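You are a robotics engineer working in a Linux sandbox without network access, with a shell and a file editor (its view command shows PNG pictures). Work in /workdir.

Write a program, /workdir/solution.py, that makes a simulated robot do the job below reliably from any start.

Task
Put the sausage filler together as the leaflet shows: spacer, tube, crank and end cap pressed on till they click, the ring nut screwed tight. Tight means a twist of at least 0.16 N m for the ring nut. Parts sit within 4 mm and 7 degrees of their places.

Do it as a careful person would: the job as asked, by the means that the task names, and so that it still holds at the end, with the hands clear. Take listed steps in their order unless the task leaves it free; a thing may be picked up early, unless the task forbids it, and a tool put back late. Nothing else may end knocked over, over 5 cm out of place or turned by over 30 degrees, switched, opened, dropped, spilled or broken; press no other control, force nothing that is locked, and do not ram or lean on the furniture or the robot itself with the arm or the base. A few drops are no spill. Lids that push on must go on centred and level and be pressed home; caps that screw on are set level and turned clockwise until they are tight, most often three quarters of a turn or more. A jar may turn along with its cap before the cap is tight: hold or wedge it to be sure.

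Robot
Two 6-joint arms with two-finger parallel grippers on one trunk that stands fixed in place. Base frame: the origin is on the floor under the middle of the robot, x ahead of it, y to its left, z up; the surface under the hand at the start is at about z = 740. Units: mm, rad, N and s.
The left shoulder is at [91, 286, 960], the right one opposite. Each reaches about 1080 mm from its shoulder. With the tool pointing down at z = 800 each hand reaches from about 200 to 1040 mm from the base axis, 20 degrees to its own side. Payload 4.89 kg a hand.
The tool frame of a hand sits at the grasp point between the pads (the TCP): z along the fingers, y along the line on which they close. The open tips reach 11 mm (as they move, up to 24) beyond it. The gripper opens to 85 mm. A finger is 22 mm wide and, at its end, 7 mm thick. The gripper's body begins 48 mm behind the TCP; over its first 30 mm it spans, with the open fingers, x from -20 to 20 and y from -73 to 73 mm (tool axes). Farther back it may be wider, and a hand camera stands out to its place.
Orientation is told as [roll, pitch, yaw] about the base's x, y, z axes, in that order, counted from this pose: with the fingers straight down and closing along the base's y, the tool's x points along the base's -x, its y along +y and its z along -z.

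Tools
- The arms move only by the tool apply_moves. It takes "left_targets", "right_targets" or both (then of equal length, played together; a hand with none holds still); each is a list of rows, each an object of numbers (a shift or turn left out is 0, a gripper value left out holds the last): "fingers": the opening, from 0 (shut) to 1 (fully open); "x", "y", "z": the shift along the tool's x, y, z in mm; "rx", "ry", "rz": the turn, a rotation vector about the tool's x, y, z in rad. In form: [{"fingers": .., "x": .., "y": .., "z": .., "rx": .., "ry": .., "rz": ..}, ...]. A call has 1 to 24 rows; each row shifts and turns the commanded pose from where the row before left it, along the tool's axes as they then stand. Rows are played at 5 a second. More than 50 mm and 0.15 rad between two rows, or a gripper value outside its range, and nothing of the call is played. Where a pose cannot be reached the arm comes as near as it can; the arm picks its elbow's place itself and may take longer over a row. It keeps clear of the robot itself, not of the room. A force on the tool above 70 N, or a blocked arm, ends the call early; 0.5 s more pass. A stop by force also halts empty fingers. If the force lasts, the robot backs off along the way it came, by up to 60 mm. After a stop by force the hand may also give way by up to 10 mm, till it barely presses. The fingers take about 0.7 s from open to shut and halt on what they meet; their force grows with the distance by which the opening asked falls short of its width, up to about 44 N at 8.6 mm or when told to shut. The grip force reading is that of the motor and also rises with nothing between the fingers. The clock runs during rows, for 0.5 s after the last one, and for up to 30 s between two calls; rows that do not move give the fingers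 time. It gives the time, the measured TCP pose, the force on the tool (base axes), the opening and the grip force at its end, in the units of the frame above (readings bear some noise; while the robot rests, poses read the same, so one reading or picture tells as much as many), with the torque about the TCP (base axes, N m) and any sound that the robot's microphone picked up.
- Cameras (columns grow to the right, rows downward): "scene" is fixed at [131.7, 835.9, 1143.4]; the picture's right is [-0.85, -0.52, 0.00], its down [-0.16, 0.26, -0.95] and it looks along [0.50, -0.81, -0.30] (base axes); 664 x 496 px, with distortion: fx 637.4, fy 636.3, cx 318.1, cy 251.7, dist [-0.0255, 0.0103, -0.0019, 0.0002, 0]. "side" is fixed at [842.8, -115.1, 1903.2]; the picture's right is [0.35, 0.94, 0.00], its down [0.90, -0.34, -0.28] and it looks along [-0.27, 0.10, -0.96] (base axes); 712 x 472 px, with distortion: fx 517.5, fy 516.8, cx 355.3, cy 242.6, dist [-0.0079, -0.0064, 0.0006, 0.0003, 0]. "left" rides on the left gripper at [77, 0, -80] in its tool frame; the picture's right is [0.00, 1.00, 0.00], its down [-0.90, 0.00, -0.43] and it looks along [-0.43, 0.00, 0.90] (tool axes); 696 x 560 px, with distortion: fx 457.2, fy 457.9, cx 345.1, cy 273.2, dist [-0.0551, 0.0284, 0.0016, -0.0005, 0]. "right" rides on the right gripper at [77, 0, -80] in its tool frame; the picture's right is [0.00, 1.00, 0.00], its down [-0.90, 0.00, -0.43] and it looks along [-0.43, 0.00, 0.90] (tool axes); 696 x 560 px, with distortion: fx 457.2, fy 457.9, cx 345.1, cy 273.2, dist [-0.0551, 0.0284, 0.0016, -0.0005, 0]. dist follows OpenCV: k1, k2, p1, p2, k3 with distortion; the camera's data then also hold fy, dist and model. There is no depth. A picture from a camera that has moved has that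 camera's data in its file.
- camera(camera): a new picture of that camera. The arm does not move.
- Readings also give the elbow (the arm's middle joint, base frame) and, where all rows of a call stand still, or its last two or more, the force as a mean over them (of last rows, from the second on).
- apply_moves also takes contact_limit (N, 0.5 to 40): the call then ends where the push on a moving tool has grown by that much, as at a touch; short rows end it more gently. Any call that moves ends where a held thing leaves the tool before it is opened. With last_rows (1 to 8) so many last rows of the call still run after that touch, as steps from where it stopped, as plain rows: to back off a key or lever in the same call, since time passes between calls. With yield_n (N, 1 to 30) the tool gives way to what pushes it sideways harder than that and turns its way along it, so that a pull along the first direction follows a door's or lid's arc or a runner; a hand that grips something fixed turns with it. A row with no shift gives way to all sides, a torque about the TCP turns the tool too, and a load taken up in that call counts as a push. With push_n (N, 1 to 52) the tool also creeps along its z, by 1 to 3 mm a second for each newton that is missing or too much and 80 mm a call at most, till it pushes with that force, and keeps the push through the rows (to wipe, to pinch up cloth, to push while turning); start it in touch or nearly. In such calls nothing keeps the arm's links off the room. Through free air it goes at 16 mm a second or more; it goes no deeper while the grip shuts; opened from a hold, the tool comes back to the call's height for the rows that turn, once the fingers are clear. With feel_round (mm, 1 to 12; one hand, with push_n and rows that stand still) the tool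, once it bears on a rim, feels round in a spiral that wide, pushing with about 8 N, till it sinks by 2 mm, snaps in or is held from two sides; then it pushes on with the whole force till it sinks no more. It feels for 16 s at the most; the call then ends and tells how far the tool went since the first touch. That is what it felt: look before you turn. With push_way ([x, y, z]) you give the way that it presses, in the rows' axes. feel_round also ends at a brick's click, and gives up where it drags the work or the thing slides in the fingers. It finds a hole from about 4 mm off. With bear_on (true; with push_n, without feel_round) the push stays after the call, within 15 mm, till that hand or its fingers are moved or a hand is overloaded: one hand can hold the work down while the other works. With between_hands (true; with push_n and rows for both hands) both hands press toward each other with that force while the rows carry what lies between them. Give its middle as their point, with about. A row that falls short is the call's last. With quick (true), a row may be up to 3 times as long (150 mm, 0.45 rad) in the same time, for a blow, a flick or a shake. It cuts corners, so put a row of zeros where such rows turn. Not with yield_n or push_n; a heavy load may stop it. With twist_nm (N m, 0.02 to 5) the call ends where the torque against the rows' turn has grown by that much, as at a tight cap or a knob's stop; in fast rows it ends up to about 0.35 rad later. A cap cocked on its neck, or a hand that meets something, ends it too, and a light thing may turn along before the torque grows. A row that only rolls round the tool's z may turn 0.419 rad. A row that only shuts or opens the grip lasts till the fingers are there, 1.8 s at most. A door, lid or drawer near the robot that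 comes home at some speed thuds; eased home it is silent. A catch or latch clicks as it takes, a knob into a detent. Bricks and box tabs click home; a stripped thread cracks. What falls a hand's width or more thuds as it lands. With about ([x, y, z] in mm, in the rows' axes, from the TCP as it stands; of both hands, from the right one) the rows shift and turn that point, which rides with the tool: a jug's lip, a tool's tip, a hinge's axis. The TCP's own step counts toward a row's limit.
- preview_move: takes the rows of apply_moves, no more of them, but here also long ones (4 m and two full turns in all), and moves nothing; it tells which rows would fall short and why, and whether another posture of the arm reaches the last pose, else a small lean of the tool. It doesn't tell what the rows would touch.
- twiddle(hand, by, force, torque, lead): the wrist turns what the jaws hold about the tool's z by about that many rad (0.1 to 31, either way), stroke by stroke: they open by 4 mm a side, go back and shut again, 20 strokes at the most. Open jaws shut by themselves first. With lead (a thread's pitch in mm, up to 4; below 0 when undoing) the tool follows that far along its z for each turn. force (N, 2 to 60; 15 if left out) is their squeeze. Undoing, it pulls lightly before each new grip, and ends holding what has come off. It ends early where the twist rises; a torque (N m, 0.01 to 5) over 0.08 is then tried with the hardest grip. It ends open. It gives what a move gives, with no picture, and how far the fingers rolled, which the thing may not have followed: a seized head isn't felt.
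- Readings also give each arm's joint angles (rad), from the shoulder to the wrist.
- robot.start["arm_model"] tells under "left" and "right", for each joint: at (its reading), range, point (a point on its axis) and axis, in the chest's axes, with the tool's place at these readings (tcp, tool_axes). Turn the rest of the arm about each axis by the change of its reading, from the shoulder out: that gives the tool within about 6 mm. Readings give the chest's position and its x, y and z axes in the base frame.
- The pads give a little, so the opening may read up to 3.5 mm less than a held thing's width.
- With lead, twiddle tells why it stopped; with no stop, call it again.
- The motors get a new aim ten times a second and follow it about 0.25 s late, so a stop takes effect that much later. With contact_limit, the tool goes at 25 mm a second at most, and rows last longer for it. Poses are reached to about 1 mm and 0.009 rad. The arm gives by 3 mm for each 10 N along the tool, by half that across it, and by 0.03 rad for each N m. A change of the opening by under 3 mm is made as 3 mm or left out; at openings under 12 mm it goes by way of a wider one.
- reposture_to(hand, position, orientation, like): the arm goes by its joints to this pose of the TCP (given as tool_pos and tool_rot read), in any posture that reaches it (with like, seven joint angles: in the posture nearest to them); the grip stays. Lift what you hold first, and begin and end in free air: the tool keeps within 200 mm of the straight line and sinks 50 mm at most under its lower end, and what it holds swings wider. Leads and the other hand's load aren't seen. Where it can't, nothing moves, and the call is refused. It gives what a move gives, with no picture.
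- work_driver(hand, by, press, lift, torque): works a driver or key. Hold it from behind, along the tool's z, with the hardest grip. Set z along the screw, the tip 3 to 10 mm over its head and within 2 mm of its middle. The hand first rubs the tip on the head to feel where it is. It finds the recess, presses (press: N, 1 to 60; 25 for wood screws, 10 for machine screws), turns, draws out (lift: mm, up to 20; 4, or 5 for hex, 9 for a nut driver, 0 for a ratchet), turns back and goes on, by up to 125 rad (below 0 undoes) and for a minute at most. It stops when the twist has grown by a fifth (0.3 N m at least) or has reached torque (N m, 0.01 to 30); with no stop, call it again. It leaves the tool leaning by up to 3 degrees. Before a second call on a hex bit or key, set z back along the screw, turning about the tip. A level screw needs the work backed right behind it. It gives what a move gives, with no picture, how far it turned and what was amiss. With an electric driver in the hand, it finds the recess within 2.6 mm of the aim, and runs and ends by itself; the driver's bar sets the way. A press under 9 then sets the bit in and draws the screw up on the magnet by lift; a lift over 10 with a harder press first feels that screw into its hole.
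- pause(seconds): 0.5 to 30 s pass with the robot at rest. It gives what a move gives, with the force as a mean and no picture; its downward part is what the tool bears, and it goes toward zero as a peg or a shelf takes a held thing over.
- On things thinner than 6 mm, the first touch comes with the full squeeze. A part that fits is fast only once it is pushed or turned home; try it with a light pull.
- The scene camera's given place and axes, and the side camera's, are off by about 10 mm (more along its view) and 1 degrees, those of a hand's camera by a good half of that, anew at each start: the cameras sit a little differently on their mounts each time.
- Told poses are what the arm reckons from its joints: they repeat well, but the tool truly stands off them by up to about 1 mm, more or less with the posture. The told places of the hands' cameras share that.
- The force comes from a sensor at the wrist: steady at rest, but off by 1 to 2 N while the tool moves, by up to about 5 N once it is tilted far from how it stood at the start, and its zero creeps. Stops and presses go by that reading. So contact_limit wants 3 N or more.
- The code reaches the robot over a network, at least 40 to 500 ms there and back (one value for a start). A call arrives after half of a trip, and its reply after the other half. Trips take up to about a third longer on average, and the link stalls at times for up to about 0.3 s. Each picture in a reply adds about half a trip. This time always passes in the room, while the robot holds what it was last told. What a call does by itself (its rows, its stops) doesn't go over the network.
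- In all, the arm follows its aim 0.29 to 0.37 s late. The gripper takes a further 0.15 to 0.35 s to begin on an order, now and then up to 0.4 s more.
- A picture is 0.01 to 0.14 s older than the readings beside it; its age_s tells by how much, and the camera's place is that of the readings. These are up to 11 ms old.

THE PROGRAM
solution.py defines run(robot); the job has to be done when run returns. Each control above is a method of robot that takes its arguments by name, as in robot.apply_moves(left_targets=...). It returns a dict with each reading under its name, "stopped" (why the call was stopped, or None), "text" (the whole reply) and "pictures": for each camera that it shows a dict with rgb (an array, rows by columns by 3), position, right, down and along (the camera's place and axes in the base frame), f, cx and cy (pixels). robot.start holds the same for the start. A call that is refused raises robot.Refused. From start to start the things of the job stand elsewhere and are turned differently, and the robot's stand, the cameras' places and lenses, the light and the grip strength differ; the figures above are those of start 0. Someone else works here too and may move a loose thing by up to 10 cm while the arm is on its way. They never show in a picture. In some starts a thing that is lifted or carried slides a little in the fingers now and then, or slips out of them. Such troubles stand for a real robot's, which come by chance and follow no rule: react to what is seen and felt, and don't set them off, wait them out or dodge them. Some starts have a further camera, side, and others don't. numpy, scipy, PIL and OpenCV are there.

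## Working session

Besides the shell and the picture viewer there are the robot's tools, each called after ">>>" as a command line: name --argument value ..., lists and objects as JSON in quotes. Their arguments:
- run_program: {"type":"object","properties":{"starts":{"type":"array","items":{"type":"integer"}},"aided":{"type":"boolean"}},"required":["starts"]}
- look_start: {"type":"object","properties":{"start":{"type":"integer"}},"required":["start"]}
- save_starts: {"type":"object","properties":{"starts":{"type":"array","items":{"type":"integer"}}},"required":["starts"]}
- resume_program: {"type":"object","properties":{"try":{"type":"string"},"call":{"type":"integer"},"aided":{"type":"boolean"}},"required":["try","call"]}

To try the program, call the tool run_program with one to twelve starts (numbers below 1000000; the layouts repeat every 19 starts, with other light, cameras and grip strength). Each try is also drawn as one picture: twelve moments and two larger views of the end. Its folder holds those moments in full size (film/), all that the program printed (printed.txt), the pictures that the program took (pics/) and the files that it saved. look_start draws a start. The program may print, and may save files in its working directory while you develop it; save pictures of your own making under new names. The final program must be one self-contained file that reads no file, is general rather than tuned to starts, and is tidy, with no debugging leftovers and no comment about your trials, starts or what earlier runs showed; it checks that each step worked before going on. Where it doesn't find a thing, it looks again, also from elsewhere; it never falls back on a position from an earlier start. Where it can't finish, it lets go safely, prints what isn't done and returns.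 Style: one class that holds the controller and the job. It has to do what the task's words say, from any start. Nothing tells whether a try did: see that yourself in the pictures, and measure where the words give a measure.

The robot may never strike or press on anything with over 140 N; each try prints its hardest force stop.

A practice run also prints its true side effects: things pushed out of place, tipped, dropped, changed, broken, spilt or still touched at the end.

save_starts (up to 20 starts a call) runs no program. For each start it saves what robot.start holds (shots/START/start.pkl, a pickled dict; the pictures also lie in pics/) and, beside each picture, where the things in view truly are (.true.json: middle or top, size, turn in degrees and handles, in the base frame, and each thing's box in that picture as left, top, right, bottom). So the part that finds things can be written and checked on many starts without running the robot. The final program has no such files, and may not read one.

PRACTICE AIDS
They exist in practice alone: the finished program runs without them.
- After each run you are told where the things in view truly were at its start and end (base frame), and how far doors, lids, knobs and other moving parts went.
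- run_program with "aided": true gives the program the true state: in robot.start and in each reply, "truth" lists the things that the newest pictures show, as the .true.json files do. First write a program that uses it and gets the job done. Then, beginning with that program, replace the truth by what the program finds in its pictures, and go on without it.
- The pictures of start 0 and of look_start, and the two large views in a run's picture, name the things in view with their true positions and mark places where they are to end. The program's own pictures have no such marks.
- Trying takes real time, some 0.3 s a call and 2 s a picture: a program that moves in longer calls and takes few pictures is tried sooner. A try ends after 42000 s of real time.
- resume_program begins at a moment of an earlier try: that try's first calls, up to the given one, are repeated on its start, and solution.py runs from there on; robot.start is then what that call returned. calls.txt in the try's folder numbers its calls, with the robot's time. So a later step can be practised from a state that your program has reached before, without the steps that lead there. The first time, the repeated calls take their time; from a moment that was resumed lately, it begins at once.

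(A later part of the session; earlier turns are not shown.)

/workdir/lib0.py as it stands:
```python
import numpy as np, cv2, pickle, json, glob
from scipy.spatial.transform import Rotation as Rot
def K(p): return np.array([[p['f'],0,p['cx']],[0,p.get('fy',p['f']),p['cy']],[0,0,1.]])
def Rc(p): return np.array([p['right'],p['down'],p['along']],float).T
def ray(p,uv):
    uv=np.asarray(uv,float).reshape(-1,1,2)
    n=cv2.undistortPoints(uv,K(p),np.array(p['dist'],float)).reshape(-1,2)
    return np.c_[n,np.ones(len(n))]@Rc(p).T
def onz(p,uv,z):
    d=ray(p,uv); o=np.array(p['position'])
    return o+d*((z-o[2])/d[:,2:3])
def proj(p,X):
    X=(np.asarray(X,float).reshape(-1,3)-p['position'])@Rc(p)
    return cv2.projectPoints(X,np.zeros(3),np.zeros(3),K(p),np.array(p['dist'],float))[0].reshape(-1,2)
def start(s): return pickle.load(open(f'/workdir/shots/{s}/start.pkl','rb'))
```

>>> run_program --starts '[0]' --aided true

```text
start 0: the program ran to its end; ended at 29 s after 33 calls; force stops 0; side effects: none; picture: runs/002_start0/film.png
truly, at the start (base frame, mm): filler stand middle [590.0, 46.0, 790.0], turned 91.0 degrees; filler barrel middle [745.0, -235.0, 807.0], turned -86.0 degrees; lock pin middle [549.0, 225.0, 763.0], turned -89.0 degrees; feed auger middle [745.0, 280.0, 767.0], turned 1.0 degrees; thrust collar middle [644.0, -367.0, 749.0], turned -90.0 degrees; feed hopper middle [653.0, -490.0, 764.0], turned -87.0 degrees; meat pusher middle [554.0, -220.0, 789.0], turned -106.0 degrees; star spacer middle [680.0, 475.0, 748.0], turned -104.0 degrees; sausage tube middle [638.0, 261.0, 761.0], turned -138.0 degrees; ring nut middle [553.0, 385.0, 759.0], turned 109.0 degrees; hand crank middle [640.0, -211.0, 756.0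], turned 166.0 degrees; end cap middle [527.0, -381.0, 753.0], turned 144.0 degrees; green tray middle [641.0, 287.0, 754.0], turned -89.0 degrees; orange tray middle [658.0, -295.0, 755.0], turned -87.0 degrees
truly, at the end (base frame, mm): filler stand middle [590.0, 46.0, 790.0], turned 91.0 degrees; filler barrel middle [745.0, -235.0, 807.0], turned -86.0 degrees; lock pin middle [549.0, 225.0, 763.0], turned -89.0 degrees; feed auger middle [745.0, 280.0, 767.0], turned 1.0 degrees; thrust collar middle [644.0, -367.0, 749.0], turned -90.0 degrees; feed hopper middle [653.0, -490.0, 764.0], turned -87.0 degrees; meat pusher middle [554.0, -220.0, 789.0], turned -106.0 degrees; star spacer middle [680.0, 475.0, 748.0], turned -104.0 degrees; sausage tube middle [638.0, 261.0, 761.0], turned -138.0 degrees; ring nut middle [553.0, 385.0, 759.0], turned 109.0 degrees; hand crank middle [640.0, -211.0, 756.0], turned 166.0 degrees; end cap middle [527.0, -381.0, 753.0], turned 144.0 degrees; sausage filler leaflet middle [989.0, -26.0, 873.0], turned -90.0 degrees; orange tray middle [658.0, -295.0, 755.0], turned -87.0 degrees; green tray middle [641.0, 287.0, 754.0], turned -89.0 degrees
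t_top_z': [740.0, 788.0]}, {'name': 'meat pusher', 'centre': [554.0, -220.0, 789.0], 'size': [42.0, 42.0, 91.0], 'yaw': -106.0, 'tilt': 0, 'foot_top_z': [744.0, 835.0]}, {'name': 'star spacer', 'centre': [680.0, 475.0, 748.0], 'size': [45.0, 45.0, 16.0], 'yaw': -104.0, 'tilt': 0, 'foot_top_z': [740.0, 756.0]}, {'name': 'sausage tube', 'centre': [638.0, 261.0, 761.0], 'size': [45.0, 45.0, 76.0], 'yaw': -138.0, 'tilt': 101, 'foot_top_z': [731.0, 790.0]}, {'name': 'ring nut', 'centre': [553.0, 385.0, 759.0], 'size': [59.0, 59.0, 30.0], 'yaw': 109.0, 'tilt': 0, 'foot_top_z': [744.0, 774.0]}, {'name': 'hand crank', 'centre': [640.0, -211.0, 756.0], 'size': [96.0, 24.0, 60.0], 'yaw': 166.0, 'tilt': 86, 'foot_top_z': [739.0, 772.0]}, {'name': 'end cap', 'centre': [527.0, -381.0, 753.0], 'size': [22.0, 22.0, 18.0], 'yaw': 144.0, 'tilt': 0, 'foot_top_z': [744.0, 762.0]}, {'name': 'orange tray', 'centre': [658.0, -295.0, 755.0], 'size': [270.0, 330.0, 30.0], 'yaw': -87.0, 'tilt': 0, 'foot_top_z': [740.0, 770.0]}, {'name': 'green tray', 'centre': [641.0, 287.0, 754.0], 'size': [270.0, 330.0, 27.0], 'yaw': -89.0, 'tilt': 0, 'foot_top_z': [740.0, 767.0]}]}
right [ 760.  -22. 1056.] [760.7, -22.1, 1056.5] [-0.003, -0.593, -0.003] None [] 3.2
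right [ 970. -182. 1039.] [970.4, -182.9, 1039.8] [-0.002, -0.593, -0.003] None [] 5.3
right [ 970. -102. 1039.] [970.3, -102.7, 1039.8] [-0.003, -0.595, -0.005] None [] 6.5
right [ 970.  -22. 1039.] [970.1, -22.3, 1039.8] [-0.004, -0.597, -0.004] None [] 7.7
right [ 970.   58. 1039.] [969.1, 1.8, 1039.4] [0.002, -0.602, 0.0] None [] 8.8
right [ 970.  138. 1039.] [968.0, 5.1, 1038.5] [0.004, -0.602, -0.001] None [] 9.8
right [ 930. -182.  970.] [929.8, -314.0, 968.1] [0.004, -0.602, -0.001] None [] 13.2
right [ 930. -102.  970.] [929.8, -235.0, 967.9] [0.004, -0.602, -0.001] None [] 15.3
right [930. -22. 970.] [929.4, -155.0, 968.8] [0.002, -0.602, -0.001] None [] 16.5
right [930.  58. 970.] [929.6, -75.0, 969.0] [0.002, -0.602, -0.001] None [] 17.7
right [930. 138. 970.] [929.4, 4.8, 968.8] [0.0, -0.602, -0.001] None [] 18.9
right [ 891. -182.  901.] [890.8, -313.6, 898.4] [0.004, -0.602, -0.001] None [] 22.2
right [ 891. -102.  901.] [890.9, -234.5, 898.4] [0.004, -0.602, -0.001] None [] 24.2
right [891. -22. 901.] [890.6, -155.1, 899.0] [0.004, -0.602, -0.001] None [] 26.3
right [891.  58. 901.] [890.1, -75.6, 898.7] [0.002, -0.602, 0.0] None [] 27.7
right [891. 138. 901.] [890.7, 4.5, 899.4] [0.002, -0.602, -0.001] None [] 28.9
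```

```bash
cd /workdir; ls runs/002_start0 runs/002_start0/pics; head -c 3500 runs/002_start0/printed.txt; cat runs/002_start0/calls.txt | head -8
```

```text
runs/002_start0:
calls.txt
film
film.png
pics
printed.txt
solution.py

runs/002_start0/pics:
000_left.json
000_left.png
000_right.json
000_right.png
000_scene.json
000_scene.png
000_side.json
000_side.png
003_right.json
003_right.png
006_right.json
006_right.png
008_right.json
008_right.png
010_right.json
010_right.png
012_right.json
012_right.png
014_right.json
014_right.png
017_right.json
017_right.png
019_right.json
019_right.png
021_right.json
021_right.png
023_right.json
023_right.png
026_right.json
026_right.png
028_right.json
028_right.png
031_right.json
031_right.png
033_right.json
033_right.png
035_right.json
035_right.png
037_right.json
037_right.png
['Refused', '__class__', '__copy__', '__deepcopy__', '__delattr__', '__dict__', '__dir__', '__doc__', '__eq__', '__firstlineno__', '__format__', '__ge__', '__getattr__', '__getattribute__', '__getstate__', '__gt__', '__hash__', '__init__', '__init_subclass__', '__le__', '__lt__', '__module__', '__ne__', '__new__', '__reduce__', '__reduce_ex__', '__repr__', '__setattr__', '__sizeof__', '__static_attributes__', '__str__', '__subclasshook__', '__weakref__', '_answer', '_n', 'start']
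left [ 469.  478. 1108.] [468.8, 477.4, 1108.7] [-0.003, -0.002, 0.0] None [] 1.3
t: 1.3
left_tool_pos: [468.8, 477.4, 1108.7]
left_tool_rot: [-0.003, -0.002, 0.0]
left_wrist_force: [0.0, -0.6, 0.0]
left_torque: [0.08, 0.0, -0.01]
left_gripper_width: 85.1
left_finger_force: 0.1
left_joint angles: [-0.473, -0.241, 0.0, 1.868, 1.627, 1.567, -0.473]
left_elbow: [-27.0, 368.0, 1373.1]
right_tool_pos: [536.8, -161.3, 1103.4]
right_tool_rot: [0.0, 0.0, 0.0]
right_wrist_force: [0.2, -0.3, -0.2]
right_torque: [0.05, 0.03, 0.0]
right_gripper_width: 85.1
right_finger_force: 0.1
right_joint angles: [0.248, 0.084, 0.0, 1.585, 1.669, 1.571, 0.248]
right_elbow: [93.0, -405.1, 1384.0]
left joints allow a turn about the tool's z of: [2.443, -3.491]
chest position: [-0.0, 0.0, 960.0]
chest axes: [[1.0, 0.0, 0.0], [0.0, 1.0, 0.0], [0.0, 0.0, 1.0]]
{'stopped': None, 't': 1.3, 'left_tool_pos': [468.8, 477.4, 1108.7], 'left_tool_rot': [-0.003, -0.002, 0.0], 'left_wrist_force': [0.0, -0.6, 0.0], 'left_torque': [0.08, 0.0, -0.01], 'left_gripper_width': 85.1, 'left_finger_force': 0.1, 'left_joint angles': [-0.473, -0.241, 0.0, 1.868, 1.627, 1.567, -0.473], 'left_elbow': [-27.0, 368.0, 1373.1], 'right_tool_pos': [536.8, -161.3, 1103.4], 'right_tool_rot': [0.0, 0.0, 0.0], 'right_wrist_force': [0.2, -0.3, -0.2], 'right_torque': [0.05, 0.03, 0.0], 'right_gripper_width': 85.1, 'right_finger_force': 0.1, 'right_joint angles': [0.248, 0.084, 0.0, 1.585, 1.669, 1.571, 0.248], 'right_elbow': [93.0, -405.1, 1384.0], "left joints allow a turn about the tool's z of": [2.443, -3.491], 'chest position': [-0.0, 0.0, 960.0], 'chest axes': [[1.0, 0.0, 0.0], [0.0, 1.0, 0.0], [0.0, 0.0, 1.0]], 'truth': [{'name': 'filler stand', 'centre': [590.0, 46.0, 790.0], 'size': [160.0, 130.0, 100.0], 'yaw': 91.0, 'tilt': 0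, 'foot_top_z': [740.0, 840.0]}, {'name': 'filler barrel', 'centre': [745.0, -235.0, 807.0], 'size': [126.0, 46.0, 88.0], 'yaw': -86.0, 'tilt': 90, 'foot_top_z': [744.0, 871.0]}, {'name': 'lock pin', 'centre': [549.0, 225.0, 763.0], 'size': [20.0, 20.0, 66.0], 'yaw': -89.0, 'tilt': 90, 'foot_top_z': [753.0, 773.0]}, {'name': 'feed auger', 'centre': [745.0, 280.0, 767.0], 'size': [34.0, 34.0, 128.0], 'yaw': 1.0, 'tilt': 90, 'foot_top_z': [749.0, 785.0]}, {'name': 'thrust collar', 'centre': [644.0, -367.0, 749.0], 'size': [26.0, 26.0, 11.0], 'yaw': -90.0, 'tilt': 0, 'foot_top_z': [744.0, 755.0]}, {'name': 'feed hopper', 'centre': [653.0, -490.0, 764.0], 'size': [104.0, 101.0, 48.0], 'yaw': -87.0, 'tilt': 0, 'foot_top_z': [740.0, 788.0]},1 1.3 s apply_moves
2 3.2 s apply_moves
3 3.4 s camera
4 5.3 s apply_moves
5 5.3 s camera
6 6.5 s apply_moves
7 6.5 s camera
8 7.7 s apply_moves
```

```bash
cd /workdir; python3 -c "
import cv2,glob,numpy as np
fs=sorted(glob.glob('runs/002_start0/pics/0[0-9][0-9]_right.png'))[1:]
print(fs)
for i,f in enumerate(fs):
    im=cv2.imread(f)[::-1,::-1]
    cv2.imwrite(f'tmp/l{i}.png',cv2.resize(im,None,fx=2,fy=2,interpolation=cv2.INTER_CUBIC))
"
```

```text
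['runs/002_start0/pics/003_right.png', 'runs/002_start0/pics/006_right.png', 'runs/002_start0/pics/008_right.png', 'runs/002_start0/pics/010_right.png', 'runs/002_start0/pics/012_right.png', 'runs/002_start0/pics/014_right.png', 'runs/002_start0/pics/017_right.png', 'runs/002_start0/pics/019_right.png', 'runs/002_start0/pics/021_right.png', 'runs/002_start0/pics/023_right.png', 'runs/002_start0/pics/026_right.png', 'runs/002_start0/pics/028_right.png', 'runs/002_start0/pics/031_right.png', 'runs/002_start0/pics/033_right.png', 'runs/002_start0/pics/035_right.png', 'runs/002_start0/pics/037_right.png']
```

View /workdir/tmp/l0.png

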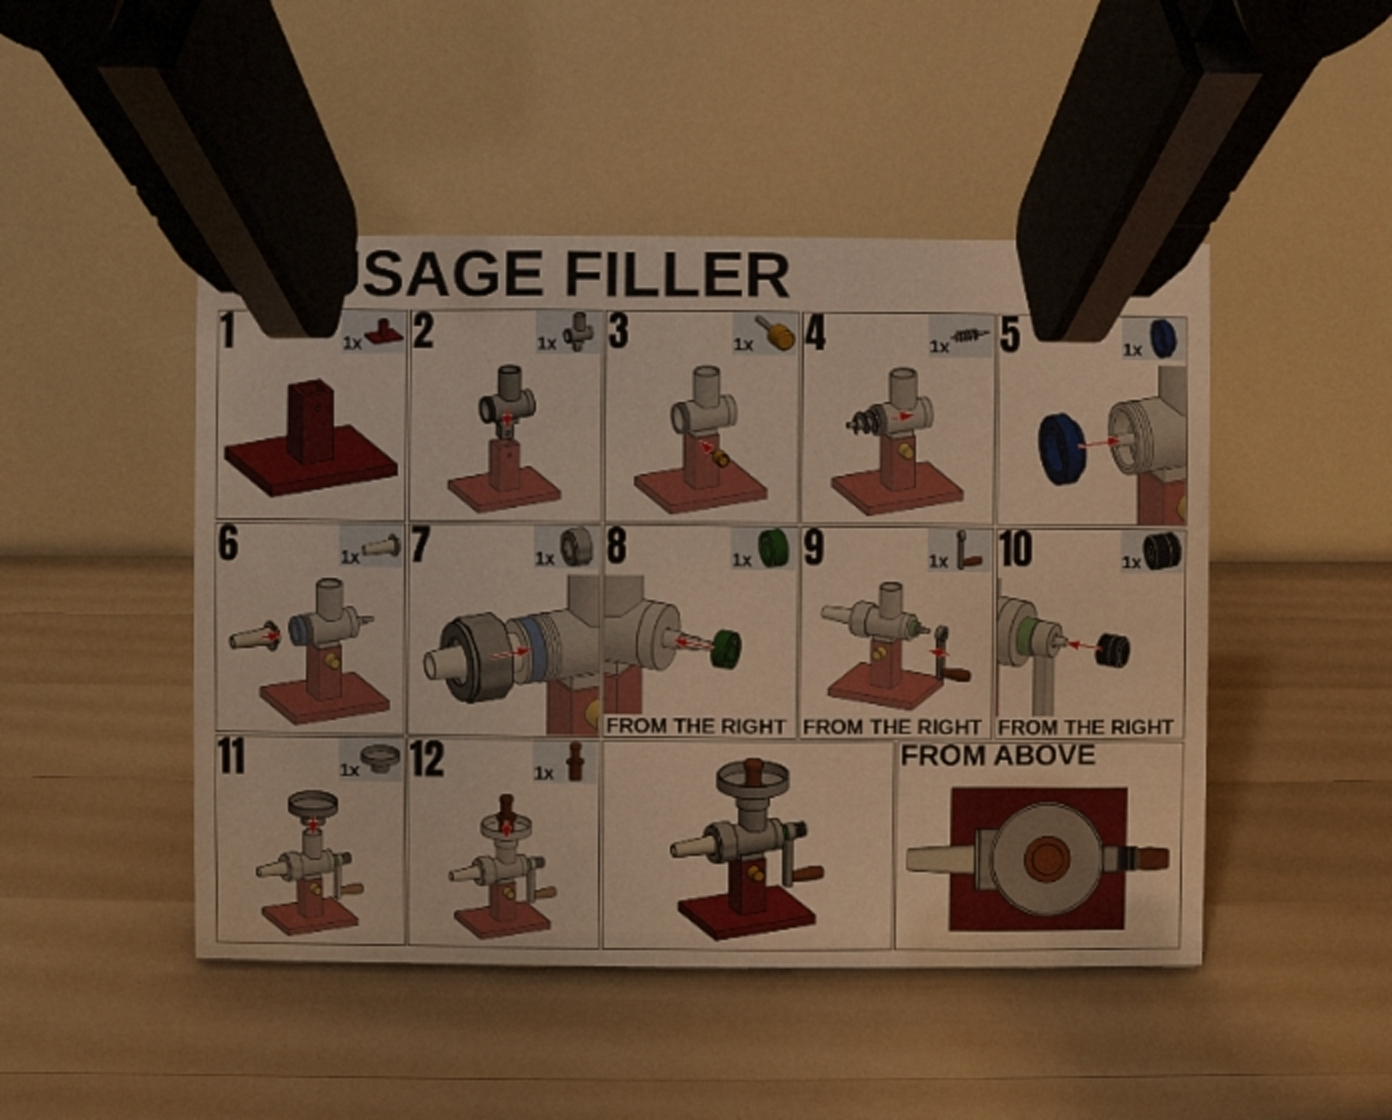

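```bash
cd /workdir; python3 -c "
from lib0 import *
fs=sorted(glob.glob('runs/002_start0/pics/0[0-9][0-9]_right.png'))[2:]
# rectified mosaic on the leaflet plane
a=np.radians(35)
best=None
up=np.array([np.sin(a),0,np.cos(a)]); o=np.array([897,-26,742.])
S=4
Y,U=np.meshgrid(np.arange(215,-215,-1/S),np.arange(330,0,-1/S))
X=o+U[...,None]*up+Y[...,None]*np.array([0,1,0])
out=np.zeros(X.shape,np.float32); W=np.full(X.shape[:2],1e9)
for f in fs:
    p=json.load(open(f[:-3]+'json')); im=cv2.imread(f)
    Xc=(X-p['position'])@Rc(p); u=Xc[...,0]/Xc[...,2]*p['f']+p['cx']; v=Xc[...,1]/Xc[...,2]*p['f']+p['cy']
    w=np.hypot(u-348,v-230); w[(v>340)&(abs(u-348)>140)]=1e8
    r=cv2.remap(im,u.astype('f4'),v.astype('f4'),cv2.INTER_CUBIC)
    m=w<W; out[m]=r[m]; W[m]=w[m]
out=np.clip(out/np.percentile(out.reshape(-1,3),85,axis=0),0,1)**.8*255
cv2.imwrite('tmp/leaf.png',out)
"
```

```text
[ WARN:0@1.913] global loadsave.cpp:1063 imwrite_ Unsupported depth image for selected encoder is fallbacked to CV_8U.
```

View /workdir/tmp/leaf.png

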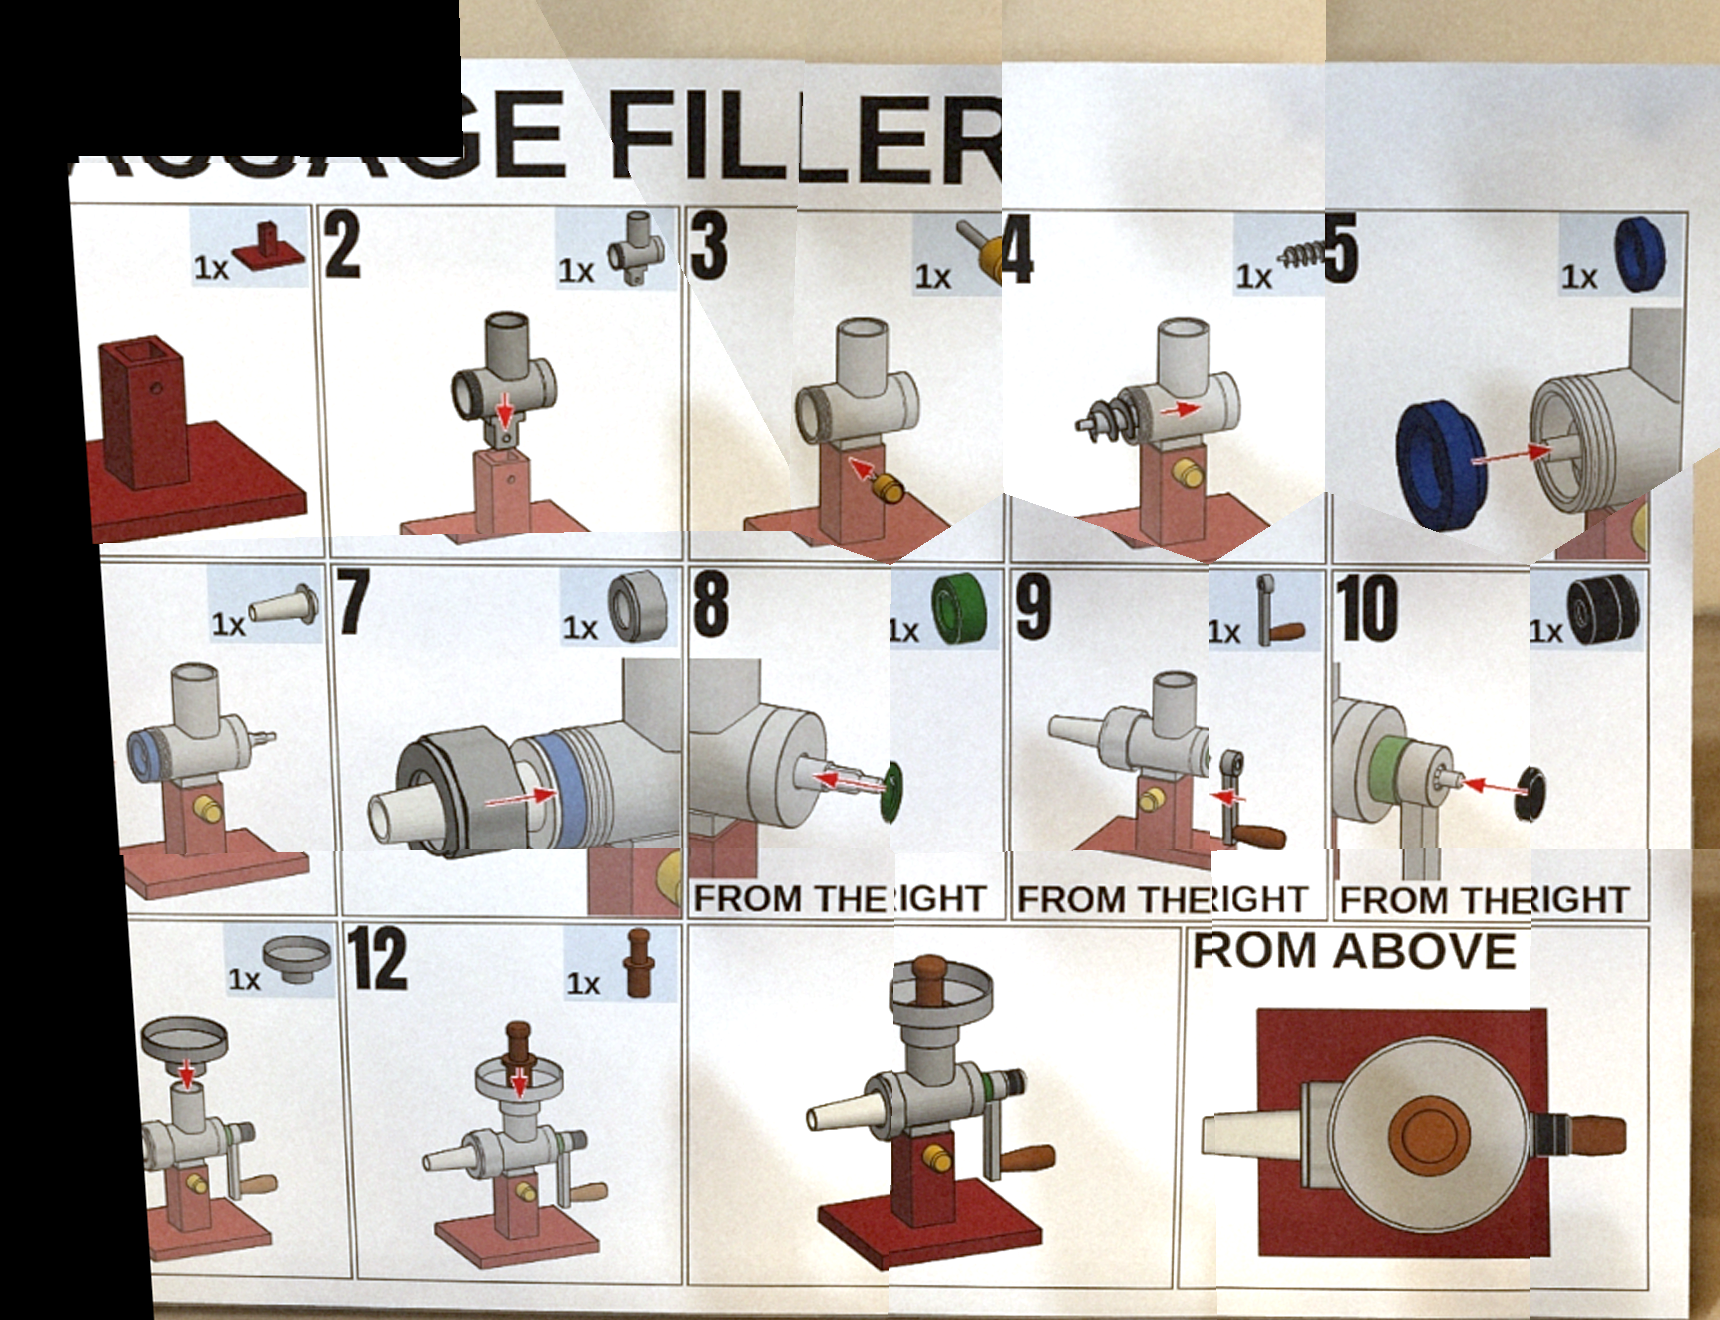

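```bash
cd /workdir
cat > kin.py <<'EOF'
import numpy as np
from scipy.spatial.transform import Rotation as Rot
R0=np.diag([-1.,1,-1])
def rot(rpy): return Rot.from_euler('xyz',rpy).as_matrix()@R0
def rv(v): return Rot.from_rotvec(v).as_matrix()
class Arm:
    def __init__(s,m,chest):
        k=[0,1,3,4,5,6]
        s.q0=np.array(m['at'])[k]; s.rng=np.array(m['range'])[k]
        s.P=np.array(m['point'])[k]+chest; s.A=np.array(m['axis'])[k]; s.A/=np.linalg.norm(s.A,axis=1)[:,None]
        s.tcp=np.array(m['tcp'])+chest; s.Rt=np.array(m['tool_axes']).T
    def fk(s,q):
        R=np.eye(3); t=np.zeros(3); P=[];A=[]
        for i in range(6):
            P.append(R@s.P[i]+t); A.append(R@s.A[i])
            Ri=rv(s.A[i]*(q[i]-s.q0[i]))
            t=R@(s.P[i]-Ri@s.P[i])+t; R=R@Ri
        return R@s.tcp+t,R@s.Rt,np.array(P),np.array(A)
    def ik(s,p,R,q,it=40):
        q=np.array(q,float)
        for _ in range(it):
            pp,RR,P,A=s.fk(q)
            e=np.r_[(p-pp)/300,Rot.from_matrix(R@RR.T).as_rotvec()]
            if np.linalg.norm(e)<1e-4: return q,True
            J=np.vstack([np.cross(A,pp-P).T/300,A.T])
            d=np.linalg.solve(J.T@J+1e-4*np.eye(6),J.T@e)
            q=np.clip(q+d/max(1,np.abs(d).max()/.3),s.rng[:,0],s.rng[:,1])
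        return q,False
EOF
python3 -c "
from kin import *; from lib0 import *
for s in (0,1,5):
  d=start(s)
  for h in ('left','right'):
    a=Arm(d['arm_model'][h],np.array(d['chest position']))
    p,R,P,A=a.fk(np.zeros(6))
    print(h,p.round(1),R.round(3).tolist()); print(P.round(1).tolist()); print(A.round(3).tolist()); print(a.rng.round(2).tolist())
    c=d['pictures'][h]; Rt=rot(d[h+'_tool_rot'])
    print('cam',Rt.T@(c['position']-d[h+'_tool_pos']), a.Rt.T@(c['position']-a.tcp), (a.Rt.T@Rc(c)).round(4).tolist())
"

```

```text
left [ 159.8   43.9 1777. ] [[-1.0, 0.0, -0.0], [0.0, -0.0, -1.0], [-0.0, -1.0, 0.0]]
[[60.0, 420.0, 960.0], [60.0, 282.0, 960.0], [60.0, 413.0, 1385.0], [59.9, 413.0, 1777.0], [59.9, 286.0, 1777.0], [159.8, 185.9, 1777.0]]
[[0.0, 0.0, -1.0], [0.0, 1.0, 0.0], [0.0, 1.0, -0.0], [-0.0, -1.0, -0.0], [1.0, -0.0, 0.0], [0.0, 1.0, -0.0]]
[[-2.97, 2.97], [-1.66, 1.95], [0.03, 2.86], [-1.15, 4.76], [-2.97, 2.97], [-3.05, 3.05]]
cam [ 76.5  -0.5 -79.4] [ 76.70789  -0.47111 -79.29201] [[0.001, -0.9029, -0.4298], [1.0, 0.0009, 0.0005], [0.0, -0.4298, 0.9029]]
right [ 160.  -44. 1777.] [[-1.0, 0.0, 0.0], [0.0, -0.0, 1.0], [0.0, 1.0, 0.0]]
[[60.0, -420.0, 960.0], [60.0, -282.0, 960.0], [60.0, -413.0, 1385.0], [60.0, -413.0, 1777.0], [60.0, -286.0, 1777.0], [160.0, -186.0, 1777.0]]
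[[0.0, 0.0, 1.0], [0.0, 1.0, 0.0], [0.0, 1.0, 0.0], [-0.0, -1.0, 0.0], [-1.0, 0.0, 0.0], [0.0, 1.0, 0.0]]
[[-2.97, 2.97], [-1.66, 1.95], [0.03, 2.86], [-1.15, 4.76], [-2.97, 2.97], [-3.05, 3.05]]
cam [ 77.7  -0.2 -79.2] [ 77.79996  -0.1232  -79.20001] [[0.0012, -0.9029, -0.4299], [1.0, 0.001, 0.0007], [-0.0002, -0.4299, 0.9029]]
left [ 160.    44.  1776.8] [[-1.0, 0.0, -0.0], [0.0, 0.0, -1.0], [-0.0, -1.0, -0.0]]
[[60.1, 420.0, 959.9], [60.0, 282.0, 959.9], [60.1, 413.0, 1384.9], [60.0, 413.0, 1776.8], [60.1, 286.0, 1776.8], [160.0, 186.0, 1776.8]]
[[0.0, 0.0, -1.0], [0.0, 1.0, 0.0], [0.0, 1.0, -0.0], [-0.0, -1.0, 0.0], [1.0, -0.0, 0.0], [0.0, 1.0, 0.0]]
[[-2.97, 2.97], [-1.66, 1.95], [0.03, 2.86], [-1.15, 4.76], [-2.97, 2.97], [-3.05, 3.05]]
cam [ 76.6992466   0.4533993 -79.1      ] [ 77.00773   0.38299 -79.29258] [[0.0001, -0.9023, -0.4312], [1.0, 0.0003, -0.0005], [0.0006, -0.4312, 0.9023]]
right [ 160.   -44.  1776.8] [[-1.0, -0.0, -0.0], [-0.0, -0.0, 1.0], [-0.0, 1.0, 0.0]]
[[60.1, -420.0, 959.9], [60.1, -282.0, 959.9], [60.1, -413.0, 1384.9], [60.1, -413.0, 1776.8], [60.0, -286.0, 1776.8], [160.1, -186.0, 1776.8]]
[[0.0, 0.0, 1.0], [0.0, 1.0, 0.0], [0.0, 1.0, -0.0], [-0.0, -1.0, 0.0], [-1.0, 0.0, -0.0], [-0.0, 1.0, 0.0]]
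[[-2.97, 2.97], [-1.66, 1.95], [0.03, 2.86], [-1.15, 4.76], [-2.97, 2.97], [-3.05, 3.05]]
cam [ 76.5         -0.44119891 -79.4010412 ] [ 76.476    -0.1713  -79.52358] [[0.0002, -0.9021, -0.4313], [1.0, 0.0003, -0.0003], [0.0003, -0.4313, 0.9021]]
left [ 160.1   43.8 1777. ] [[-1.0, 0.0, 0.0], [-0.0, 0.0, -1.0], [-0.0, -1.0, -0.0]]
[[60.1, 419.9, 960.0], [60.1, 281.9, 960.0], [60.1, 412.9, 1385.0], [60.1, 412.9, 1777.1], [60.1, 285.9, 1777.1], [160.1, 185.8, 1777.0]]
[[0.0, 0.0, -1.0], [0.0, 1.0, 0.0], [0.0, 1.0, 0.0], [-0.0, -1.0, -0.0], [1.0, -0.0, -0.0], [-0.0, 1.0, 0.0]]
[[-2.97, 2.97], [-1.66, 1.95], [0.03, 2.86], [-1.15, 4.76], [-2.97, 2.97], [-3.05, 3.05]]
cam [ 76.6  -0.7 -79.3] [ 76.8922   -0.60046 -79.20757] [[0.0001, -0.9025, -0.4305], [1.0, 0.0001, -0.0001], [0.0002, -0.4305, 0.9025]]
right [ 160.1  -44.1 1777. ] [[-1.0, 0.0, 0.0], [0.0, 0.0, 1.0], [0.0, 1.0, -0.0]]
[[60.1, -420.1, 960.0], [60.1, -282.1, 960.0], [60.1, -413.1, 1385.0], [60.1, -413.1, 1777.0], [60.1, -286.2, 1777.0], [160.1, -186.2, 1777.1]]
[[0.0, 0.0, 1.0], [0.0, 1.0, 0.0], [0.0, 1.0, -0.0], [-0.0, -1.0, -0.0], [-1.0, 0.0, 0.0], [0.0, 1.0, -0.0]]
[[-2.97, 2.97], [-1.66, 1.95], [0.03, 2.86], [-1.15, 4.76], [-2.97, 2.97], [-3.05, 3.05]]
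cam [ 77.5998612   -0.17759994 -79.4       ] [ 77.83168  -0.17102 -79.16888] [[0.0004, -0.9026, -0.4304], [1.0, 0.0005, -0.0001], [0.0003, -0.4304, 0.9026]]
```

```bash
cd /workdir; cat > dev.py <<'EOF'
import numpy as np, os, sys, pickle
from kin import *
K6=[0,1,3,4,5,6]
CAM_P=np.array([77,0,-80.]); _s,_c=.43,np.sqrt(1-.43**2)
CAM_R=np.array([[0,1,0],[-_c,0,-_s],[-_s,0,_c]]).T
def unit(v): v=np.asarray(v,float); return v/np.linalg.norm(v)
def frame(z,y):
    z=unit(z); y=np.asarray(y,float); y=unit(y-z*(y@z)); return np.c_[np.cross(y,z),y,z]
class B:
    def __init__(s,r):
        s.r=r; s.last=r.start; s.truth={}; s.n=0; s.log=[]
        s.arm={h:Arm(pickle.load(open('/workdir/shots/0/start.pkl','rb'))['arm_model'][h],np.array([0,0,960.])) for h in('left','right')}
        s.p={};s.R={}
        s.note(r.start)
        for h in('left','right'): s.sync(h)
    def note(s,r):
        s.last=r
        for t in r.get('truth',[]): s.truth[t['name']]=t
        return r
    def sync(s,h): s.p[h]=np.array(s.last[h+'_tool_pos']); s.R[h]=rot(s.last[h+'_tool_rot'])
    def q(s,h): return np.array(s.last[h+'_joint angles'])[K6]
    def path(s,p0,Ra,p,R,step=45,ang=.14):
        w=Rot.from_matrix(Ra.T@R).as_rotvec()
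        n=int(max(1,np.ceil(np.linalg.norm(p-p0)/step),np.ceil(np.linalg.norm(w)/ang)))
        return [(p0+(p-p0)*(i+1)/n,Ra@rv(w*(i+1)/n)) for i in range(n)]
    def can(s,h,*poses):
        q=s.q(h); p0,Ra=s.p[h],s.R[h]
        for p,R in poses:
            for pp,RR in s.path(p0,Ra,p,R,90,.3):
                q,ok=s.arm[h].ik(pp,RR,q)
                if not ok or abs(np.sin(q[4]))<.15 or q[2]<.15: return False
            p0,Ra=p,R
        return True
    def go(s,h,p,R=None,step=45,fingers=None,still=0,quiet=False,**k):
        p=np.array(p,float); R=s.R[h] if R is None else R
        p0,Ra=s.p[h],s.R[h]; rows=[]
        for pp,RR in s.path(p0,Ra,p,R,step):
            d=Ra.T@(pp-p0); w=Rot.from_matrix(Ra.T@RR).as_rotvec()
            rows.append(dict(x=d[0],y=d[1],z=d[2],rx=w[0],ry=w[1],rz=w[2])); p0,Ra=pp,RR
        if fingers is not None: rows[0]['fingers']=fingers/85
        rows+=[dict(x=0)]*still
        for i in range(0,len(rows),24):
            s.note(s.r.apply_moves(**{h+'_targets':rows[i:i+24]},**k))
            if s.last['stopped']: break
        s.p[h]=p; s.R[h]=R
        err=np.array(s.last[h+'_tool_pos'])-p
        if s.last['stopped'] or np.linalg.norm(err)>15: s.sync(h)
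        if not quiet: s.say(h,err)
        return s.last
    def say(s,h,err=None):
        L=s.last; print('%.1f'%L['t'],h,L[h+'_tool_pos'],L[h+'_tool_rot'],'err',None if err is None else err.round(1),'F',L[h+'_wrist_force'],'T',L[h+'_torque'],'w',L[h+'_gripper_width'],L[h+'_finger_force'],L['stopped'],{k:v for k,v in L.items() if not k.startswith(('left','right','chest')) and k not in('t','text','pictures','truth','stopped')} or '')
    def grip(s,h,w):
        s.note(s.r.apply_moves(**{h+'_targets':[dict(fingers=w/85)]})); s.say(h); return s.last[h+'_gripper_width']
    def snap(s,cam,tag=''):
        r=s.note(s.r.camera(camera=cam))
        d={k:v for k,v in r.items() if k not in('text',)}; d['cam']=cam; d['tag']=tag
        pickle.dump(d,open('snap%03d.pkl'%s.n,'wb')); s.n+=1
        return r['pictures'][cam]
    def viewpose(s,c,az,el,d):
        az,el=np.radians([az,el])
        along=np.array([np.cos(az)*np.cos(el),np.sin(az)*np.cos(el),-np.sin(el)])
        right=np.array([-np.sin(az),np.cos(az),0])
        R=np.c_[right,np.cross(along,right),along]@CAM_R.T
        return np.asarray(c,float)-along*d-R@CAM_P,R
    def view(s,h,c,az,el,d,tag='',safe=940):
        p,R=s.viewpose(c,az,el,d)
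        a=s.p[h].copy(); a[2]=max(a[2],safe); b=p.copy(); b[2]=max(b[2],safe)
        if not s.can(h,(a,s.R[h]),(b,R),(p,R)): print('cannot',tag,az,el); return
        if a[2]>s.p[h][2]: s.go(h,a,quiet=True)
        s.go(h,b,R,quiet=True)
        if b[2]>p[2]: s.go(h,p,R,quiet=True)
        if s.last['stopped']: s.say(h)
        return s.snap(h,tag)
EOF
cat > solution.py <<'EOF'
import sys; sys.path.insert(0,'/workdir')
from dev import *
def run(robot):
    b=B(robot)
    T=dict(b.truth)
    D=rot([0,0,0])
    for h,o,names in (('right','left',['filler barrel','thrust collar','feed hopper','meat pusher','hand crank','end cap','filler stand']),('left','right',['lock pin','feed auger','star spacer','sausage tube','ring nut','filler stand'])):
        b.go(o,[b.p[o][0],b.p[o][1],1080]); b.go(o,[520,480 if o=='left' else -480,1080],D)
        for n in names:
            t=T[n]; c=np.array(t['centre'])
            d=165+ (50 if n in('filler barrel','filler stand') else 25 if n in('feed hopper','meat pusher','sausage tube') else 0)
            for az,el in ((0,90),(-80,60),(-45,45),(0,45),(45,45),(80,60)):
                b.view(h,c,az,el,d,n)
            b.go(h,[b.p[h][0],b.p[h][1],960],D)
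        if h=='right':
            pass
EOF
```

```text
(no output)
```

>>> run_program --starts '[8]' --aided true

```text
start 8: the program crashed; ended at 8 s after 5 calls; force stops 0; side effects: none; picture: runs/003_start8/film.png
truly, at the start (base frame, mm): filler stand middle [673.0, -73.0, 790.0], turned -164.0 degrees; filler barrel middle [797.0, -324.0, 807.0], turned -87.0 degrees; lock pin middle [605.0, 164.0, 763.0], turned -93.0 degrees; feed auger middle [805.0, 206.0, 767.0], turned -3.0 degrees; thrust collar middle [572.0, -363.0, 749.0], turned -102.0 degrees; feed hopper middle [796.0, -463.0, 768.0], turned -162.0 degrees; meat pusher middle [686.0, -462.0, 789.0], turned 125.0 degrees; star spacer middle [687.0, 289.0, 752.0], turned -37.0 degrees; sausage tube middle [703.0, 155.0, 782.0], turned -93.0 degrees; ring nut middle [575.0, 291.0, 759.0], turned -175.0 degrees; hand crank middle [683.0, -359.0, 774.0], turned -89.0 degrees; end cap middle [647.0, -562.0, 749.0], turned 48.0 degrees; green tray middle [701.0, 220.0, 754.0], turned -93.0 degrees; orange tray middle [708.0, -382.0, 755.0], turned -89.0 degrees
truly, at the end (base frame, mm): filler stand middle [673.0, -73.0, 790.0], turned -164.0 degrees; filler barrel middle [797.0, -324.0, 807.0], turned -87.0 degrees; lock pin middle [605.0, 164.0, 763.0], turned -93.0 degrees; feed auger middle [805.0, 206.0, 767.0], turned -3.0 degrees; thrust collar middle [572.0, -363.0, 749.0], turned -102.0 degrees; feed hopper middle [796.0, -463.0, 768.0], turned -162.0 degrees; meat pusher middle [686.0, -462.0, 789.0], turned 125.0 degrees; star spacer middle [687.0, 289.0, 752.0], turned -37.0 degrees; sausage tube middle [703.0, 155.0, 782.0], turned -93.0 degrees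; ring nut middle [575.0, 291.0, 759.0], turned -175.0 degrees; hand crank middle [683.0, -359.0, 774.0], turned -89.0 degrees; end cap middle [647.0, -562.0, 749.0], turned 48.0 degrees; orange tray middle [708.0, -382.0, 755.0], turned -89.0 degrees; sausage filler leaflet middle [1002.0, -181.0, 873.0], turned -90.0 degrees
1.1 left [598.0, 177.4, 1080.0] [-0.002, -0.002, -0.002] err [-0.5 -0.4  0. ] F [-0.5, -0.6, -0.5] T [0.07, -0.06, 0.02] w 85.1 0.0 None 
3.4 left [519.5, 480.2, 1079.9] [-0.005, -0.004, -0.002] err [-0.5  0.2 -0.1] F [-0.3, -0.4, 0.4] T [0.05, -0.04, 0.01] w 85.1 0.1 None 
cannot filler barrel 0 90
Traceback (most recent call last):
  File "solution.py", line 13, in run
    b.view(h,c,az,el,d,n)
    ~~~~~~^^^^^^^^^^^^^^^
  File "/workdir/dev.py", line 68, in view
    if not s.can(h,(a,s.R[h]),(b,R),(p,R)): print('cannot',tag,az,el); return
           ~~~~~^^^^^^^^^^^^^^^^^^^^^^^^^^
  File "/workdir/dev.py", line 27, in can
    q=s.q(h); p0,Ra=s.p[h],s.R[h]
  File "/workdir/dev.py", line 21, in q
    def q(s,h): return np.array(s.last[h+'_joint angles'])[K6]
                                ~~~~~~^^^^^^^^^^^^^^^^^^^
KeyError: 'right_joint angles'
```

```bash
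cd /workdir; python3 - <<'EOF'
s=open('dev.py').read()
s=s.replace("""        s.last=r
""","""        s.last={**{k:v for k,v in s.last.items() if k.startswith(('left','right'))},**r}
""")
s=s.replace("d={k:v for k,v in r.items() if k not in('text',)}","d={k:v for k,v in s.last.items() if k not in('text',)}; d['keys']=list(r)")
open('dev.py','w').write(s)
EOF
```

```text
(no output)
```

>>> run_program --starts '[8]' --aided true

```text
start 8: the program ran to its end; ended at 439 s after 304 calls; force stops 0; side effects: none; picture: runs/004_start8/film.png
truly, at the start (base frame, mm): filler stand middle [673.0, -73.0, 790.0], turned -164.0 degrees; filler barrel middle [797.0, -324.0, 807.0], turned -87.0 degrees; lock pin middle [605.0, 164.0, 763.0], turned -93.0 degrees; feed auger middle [805.0, 206.0, 767.0], turned -3.0 degrees; thrust collar middle [572.0, -363.0, 749.0], turned -102.0 degrees; feed hopper middle [796.0, -463.0, 768.0], turned -162.0 degrees; meat pusher middle [686.0, -462.0, 789.0], turned 125.0 degrees; star spacer middle [687.0, 289.0, 752.0], turned -37.0 degrees; sausage tube middle [703.0, 155.0, 782.0], turned -93.0 degrees; ring nut middle [575.0, 291.0, 759.0], turned -175.0 degrees; hand crank middle [683.0, -359.0, 774.0], turned -89.0 degrees; end cap middle [647.0, -562.0, 749.0], turned 48.0 degrees; green tray middle [701.0, 220.0, 754.0], turned -93.0 degrees; orange tray middle [708.0, -382.0, 755.0], turned -89.0 degrees
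truly, at the end (base frame, mm): filler stand middle [673.0, -73.0, 790.0], turned -164.0 degrees; filler barrel middle [797.0, -324.0, 807.0], turned -87.0 degrees; lock pin middle [605.0, 164.0, 763.0], turned -93.0 degrees; feed auger middle [805.0, 206.0, 767.0], turned -3.0 degrees; thrust collar middle [572.0, -363.0, 749.0], turned -102.0 degrees; feed hopper middle [796.0, -463.0, 768.0], turned -162.0 degrees; meat pusher middle [686.0, -462.0, 789.0], turned 125.0 degrees; star spacer middle [687.0, 289.0, 752.0], turned -37.0 degrees; sausage tube middle [703.0, 155.0, 782.0], turned -93.0 degrees; ring nut middle [575.0, 291.0, 759.0], turned -175.0 degrees; hand crank middle [683.0, -359.0, 774.0], turned -89.0 degrees; end cap middle [647.0, -562.0, 749.0], turned 48.0 degrees; orange tray middle [708.0, -382.0, 755.0], turned -89.0 degrees; sausage filler leaflet middle [1002.0, -181.0, 873.0], turned -90.0 degrees; green tray middle [701.0, 220.0, 754.0], turned -93.0 degrees
1.0 left [598.0, 177.4, 1080.0] [-0.002, -0.002, -0.002] err [-0.5 -0.4  0. ] F [-0.6, -0.7, -0.6] T [0.09, -0.07, 0.01] w 85.1 0.0 None 
3.4 left [518.9, 480.0, 1079.6] [-0.005, -0.004, -0.002] err [-1.1  0.  -0.4] F [-0.2, -0.7, 0.2] T [0.1, -0.03, 0.02] w 85.1 0.1 None 
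cannot filler barrel 0 90
29.4 right [793.4, -347.9, 959.9] [0.0, 0.003, -0.002] err [ 0.6  0.1 -0.1] F [0.0, -0.3, -0.1] T [0.06, -0.03, -0.01] w 85.1 0.1 None 
65.2 right [572.5, -362.4, 959.1] [-0.004, 0.0, -0.001] err [ 0.4  0.  -0.9] F [-0.4, -0.4, 0.0] T [0.08, -0.07, -0.02] w 85.1 0.0 None 
98.8 right [794.2, -474.9, 959.9] [-0.004, -0.004, 0.0] err [ 0.3 -0.2 -0.1] F [0.6, -0.2, -0.5] T [0.04, 0.05, -0.01] w 85.1 0.1 None 
131.8 right [684.4, -474.2, 960.2] [-0.012, -0.001, 0.004] err [ 0.5 -0.5  0.2] F [-0.1, -0.4, -0.4] T [0.06, -0.03, 0.0] w 85.1 0.0 None 
168.6 right [683.2, -357.9, 958.7] [-0.01, -0.002, 0.002] err [ 0.1  0.5 -1.3] F [0.6, -0.5, -0.1] T [0.09, 0.07, -0.01] w 85.1 0.0 None 
203.9 right [648.0, -560.6, 961.4] [-0.016, -0.004, 0.004] err [0.9 0.8 1.4] F [0.5, 0.3, -0.5] T [-0.03, 0.04, 0.02] w 85.1 0.0 None 
237.4 right [667.3, -96.5, 954.3] [-0.014, 0.0, 0.005] err [-1.5  0.5 -5.7] F [0.1, -0.6, 0.1] T [0.1, 0.0, -0.02] w 85.1 0.1 None 
239.0 right [667.0, -94.2, 1074.6] [-0.014, 0.0, 0.005] err [-1.8  2.8 -5.4] F [-0.2, -0.3, 0.0] T [0.05, -0.05, 0.0] w 85.1 0.2 None 
241.9 right [520.0, -478.6, 1080.7] [-0.012, -0.002, 0.005] err [0.  1.4 0.7] F [0.3, 0.1, -0.2] T [0.0, 0.03, 0.0] w 85.1 0.0 None 
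278.5 left [605.0, 165.3, 960.0] [0.0, -0.002, 0.002] err [-0.1  0.7  0. ] F [-0.5, -0.7, -0.6] T [0.08, -0.07, 0.0] w 85.1 0.0 None 
cannot feed auger 0 90
308.3 left [805.0, 208.0, 959.5] [-0.005, 0.0, 0.002] err [-0.1  1.4 -0.5] F [-0.2, -0.8, -0.3] T [0.12, 0.01, -0.01] w 85.1 0.0 None 
343.3 left [686.6, 291.3, 960.0] [-0.005, -0.004, 0.003] err [-0.5  1.7  0. ] F [-0.3, -0.2, -0.2] T [0.0, -0.04, 0.01] w 85.1 0.0 None 
376.7 left [701.0, 145.0, 960.2] [-0.012, -0.002, 0.0] err [0.1 1.7 0.2] F [-0.1, 0.2, -0.4] T [-0.02, 0.0, 0.0] w 85.1 0.0 None 
411.9 left [574.8, 293.3, 959.5] [-0.009, 0.002, 0.001] err [-0.3  1.7 -0.5] F [-0.4, -0.1, -0.1] T [0.01, -0.05, 0.01] w 85.1 0.0 None 
cannot filler stand 0 90
439.3 left [670.1, -94.3, 963.5] [-0.012, 0.0, 0.003] err [1.3 2.7 3.5] F [-0.4, -0.5, -0.3] T [0.07, -0.05, -0.01] w 85.1 0.1 None
```

```bash
cd /workdir; cat >> lib0.py <<'EOF'
def snaps(run):
    return [pickle.load(open(f,'rb')) for f in sorted(glob.glob(f'/workdir/runs/{run}*/snap*.pkl'))]
def bright(im,g=.7):
    im=im.astype('f4'); return (np.clip(im/np.percentile(im,99),0,1)**g*255).astype('u1')
def sheet(ims,n,path):
    ims=list(ims)
    while len(ims)%n: ims.append(ims[0]*0)
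    cv2.imwrite(path,np.vstack([np.hstack(ims[i:i+n]) for i in range(0,len(ims),n)])[:,:,::-1])
EOF
python3 -c "
from lib0 import *
S=snaps('004')
print(S[0]['keys'])
import collections
G=collections.defaultdict(list)
for d in S: G[d['tag']].append(d['pictures'][d['cam']])
for n,ps in G.items():
    r={'filler barrel':170,'filler stand':230,'feed auger':200,'feed hopper':160,'meat pusher':130,'hand crank':160,'sausage tube':110,'lock pin':120,'ring nut':110,'star spacer':85}.get(n,60)
    sheet([cv2.resize(bright(p['rgb'][273-r:273+r,345-r:345+r][::-1,::-1]),(560,560),interpolation=cv2.INTER_CUBIC) for p in ps[:6]],3,'tmp/s_%s.png'%n.split()[1])
"; ls tmp
```

```text
['stopped', 'text', 'taken', 'truth', 'pictures']
all_left.png
all_right.png
all_scene.png
all_side.png
l0.png
l1.png
l10.png
l11.png
l12.png
l13.png
l14.png
l15.png
l2.png
l3.png
l4.png
l5.png
l6.png
l7.png
l8.png
l9.png
leaf.png
s_auger.png
s_barrel.png
s_cap.png
s_collar.png
s_crank.png
s_hopper.png
s_nut.png
s_pin.png
s_pusher.png
s_spacer.png
s_stand.png
s_tube.png
```

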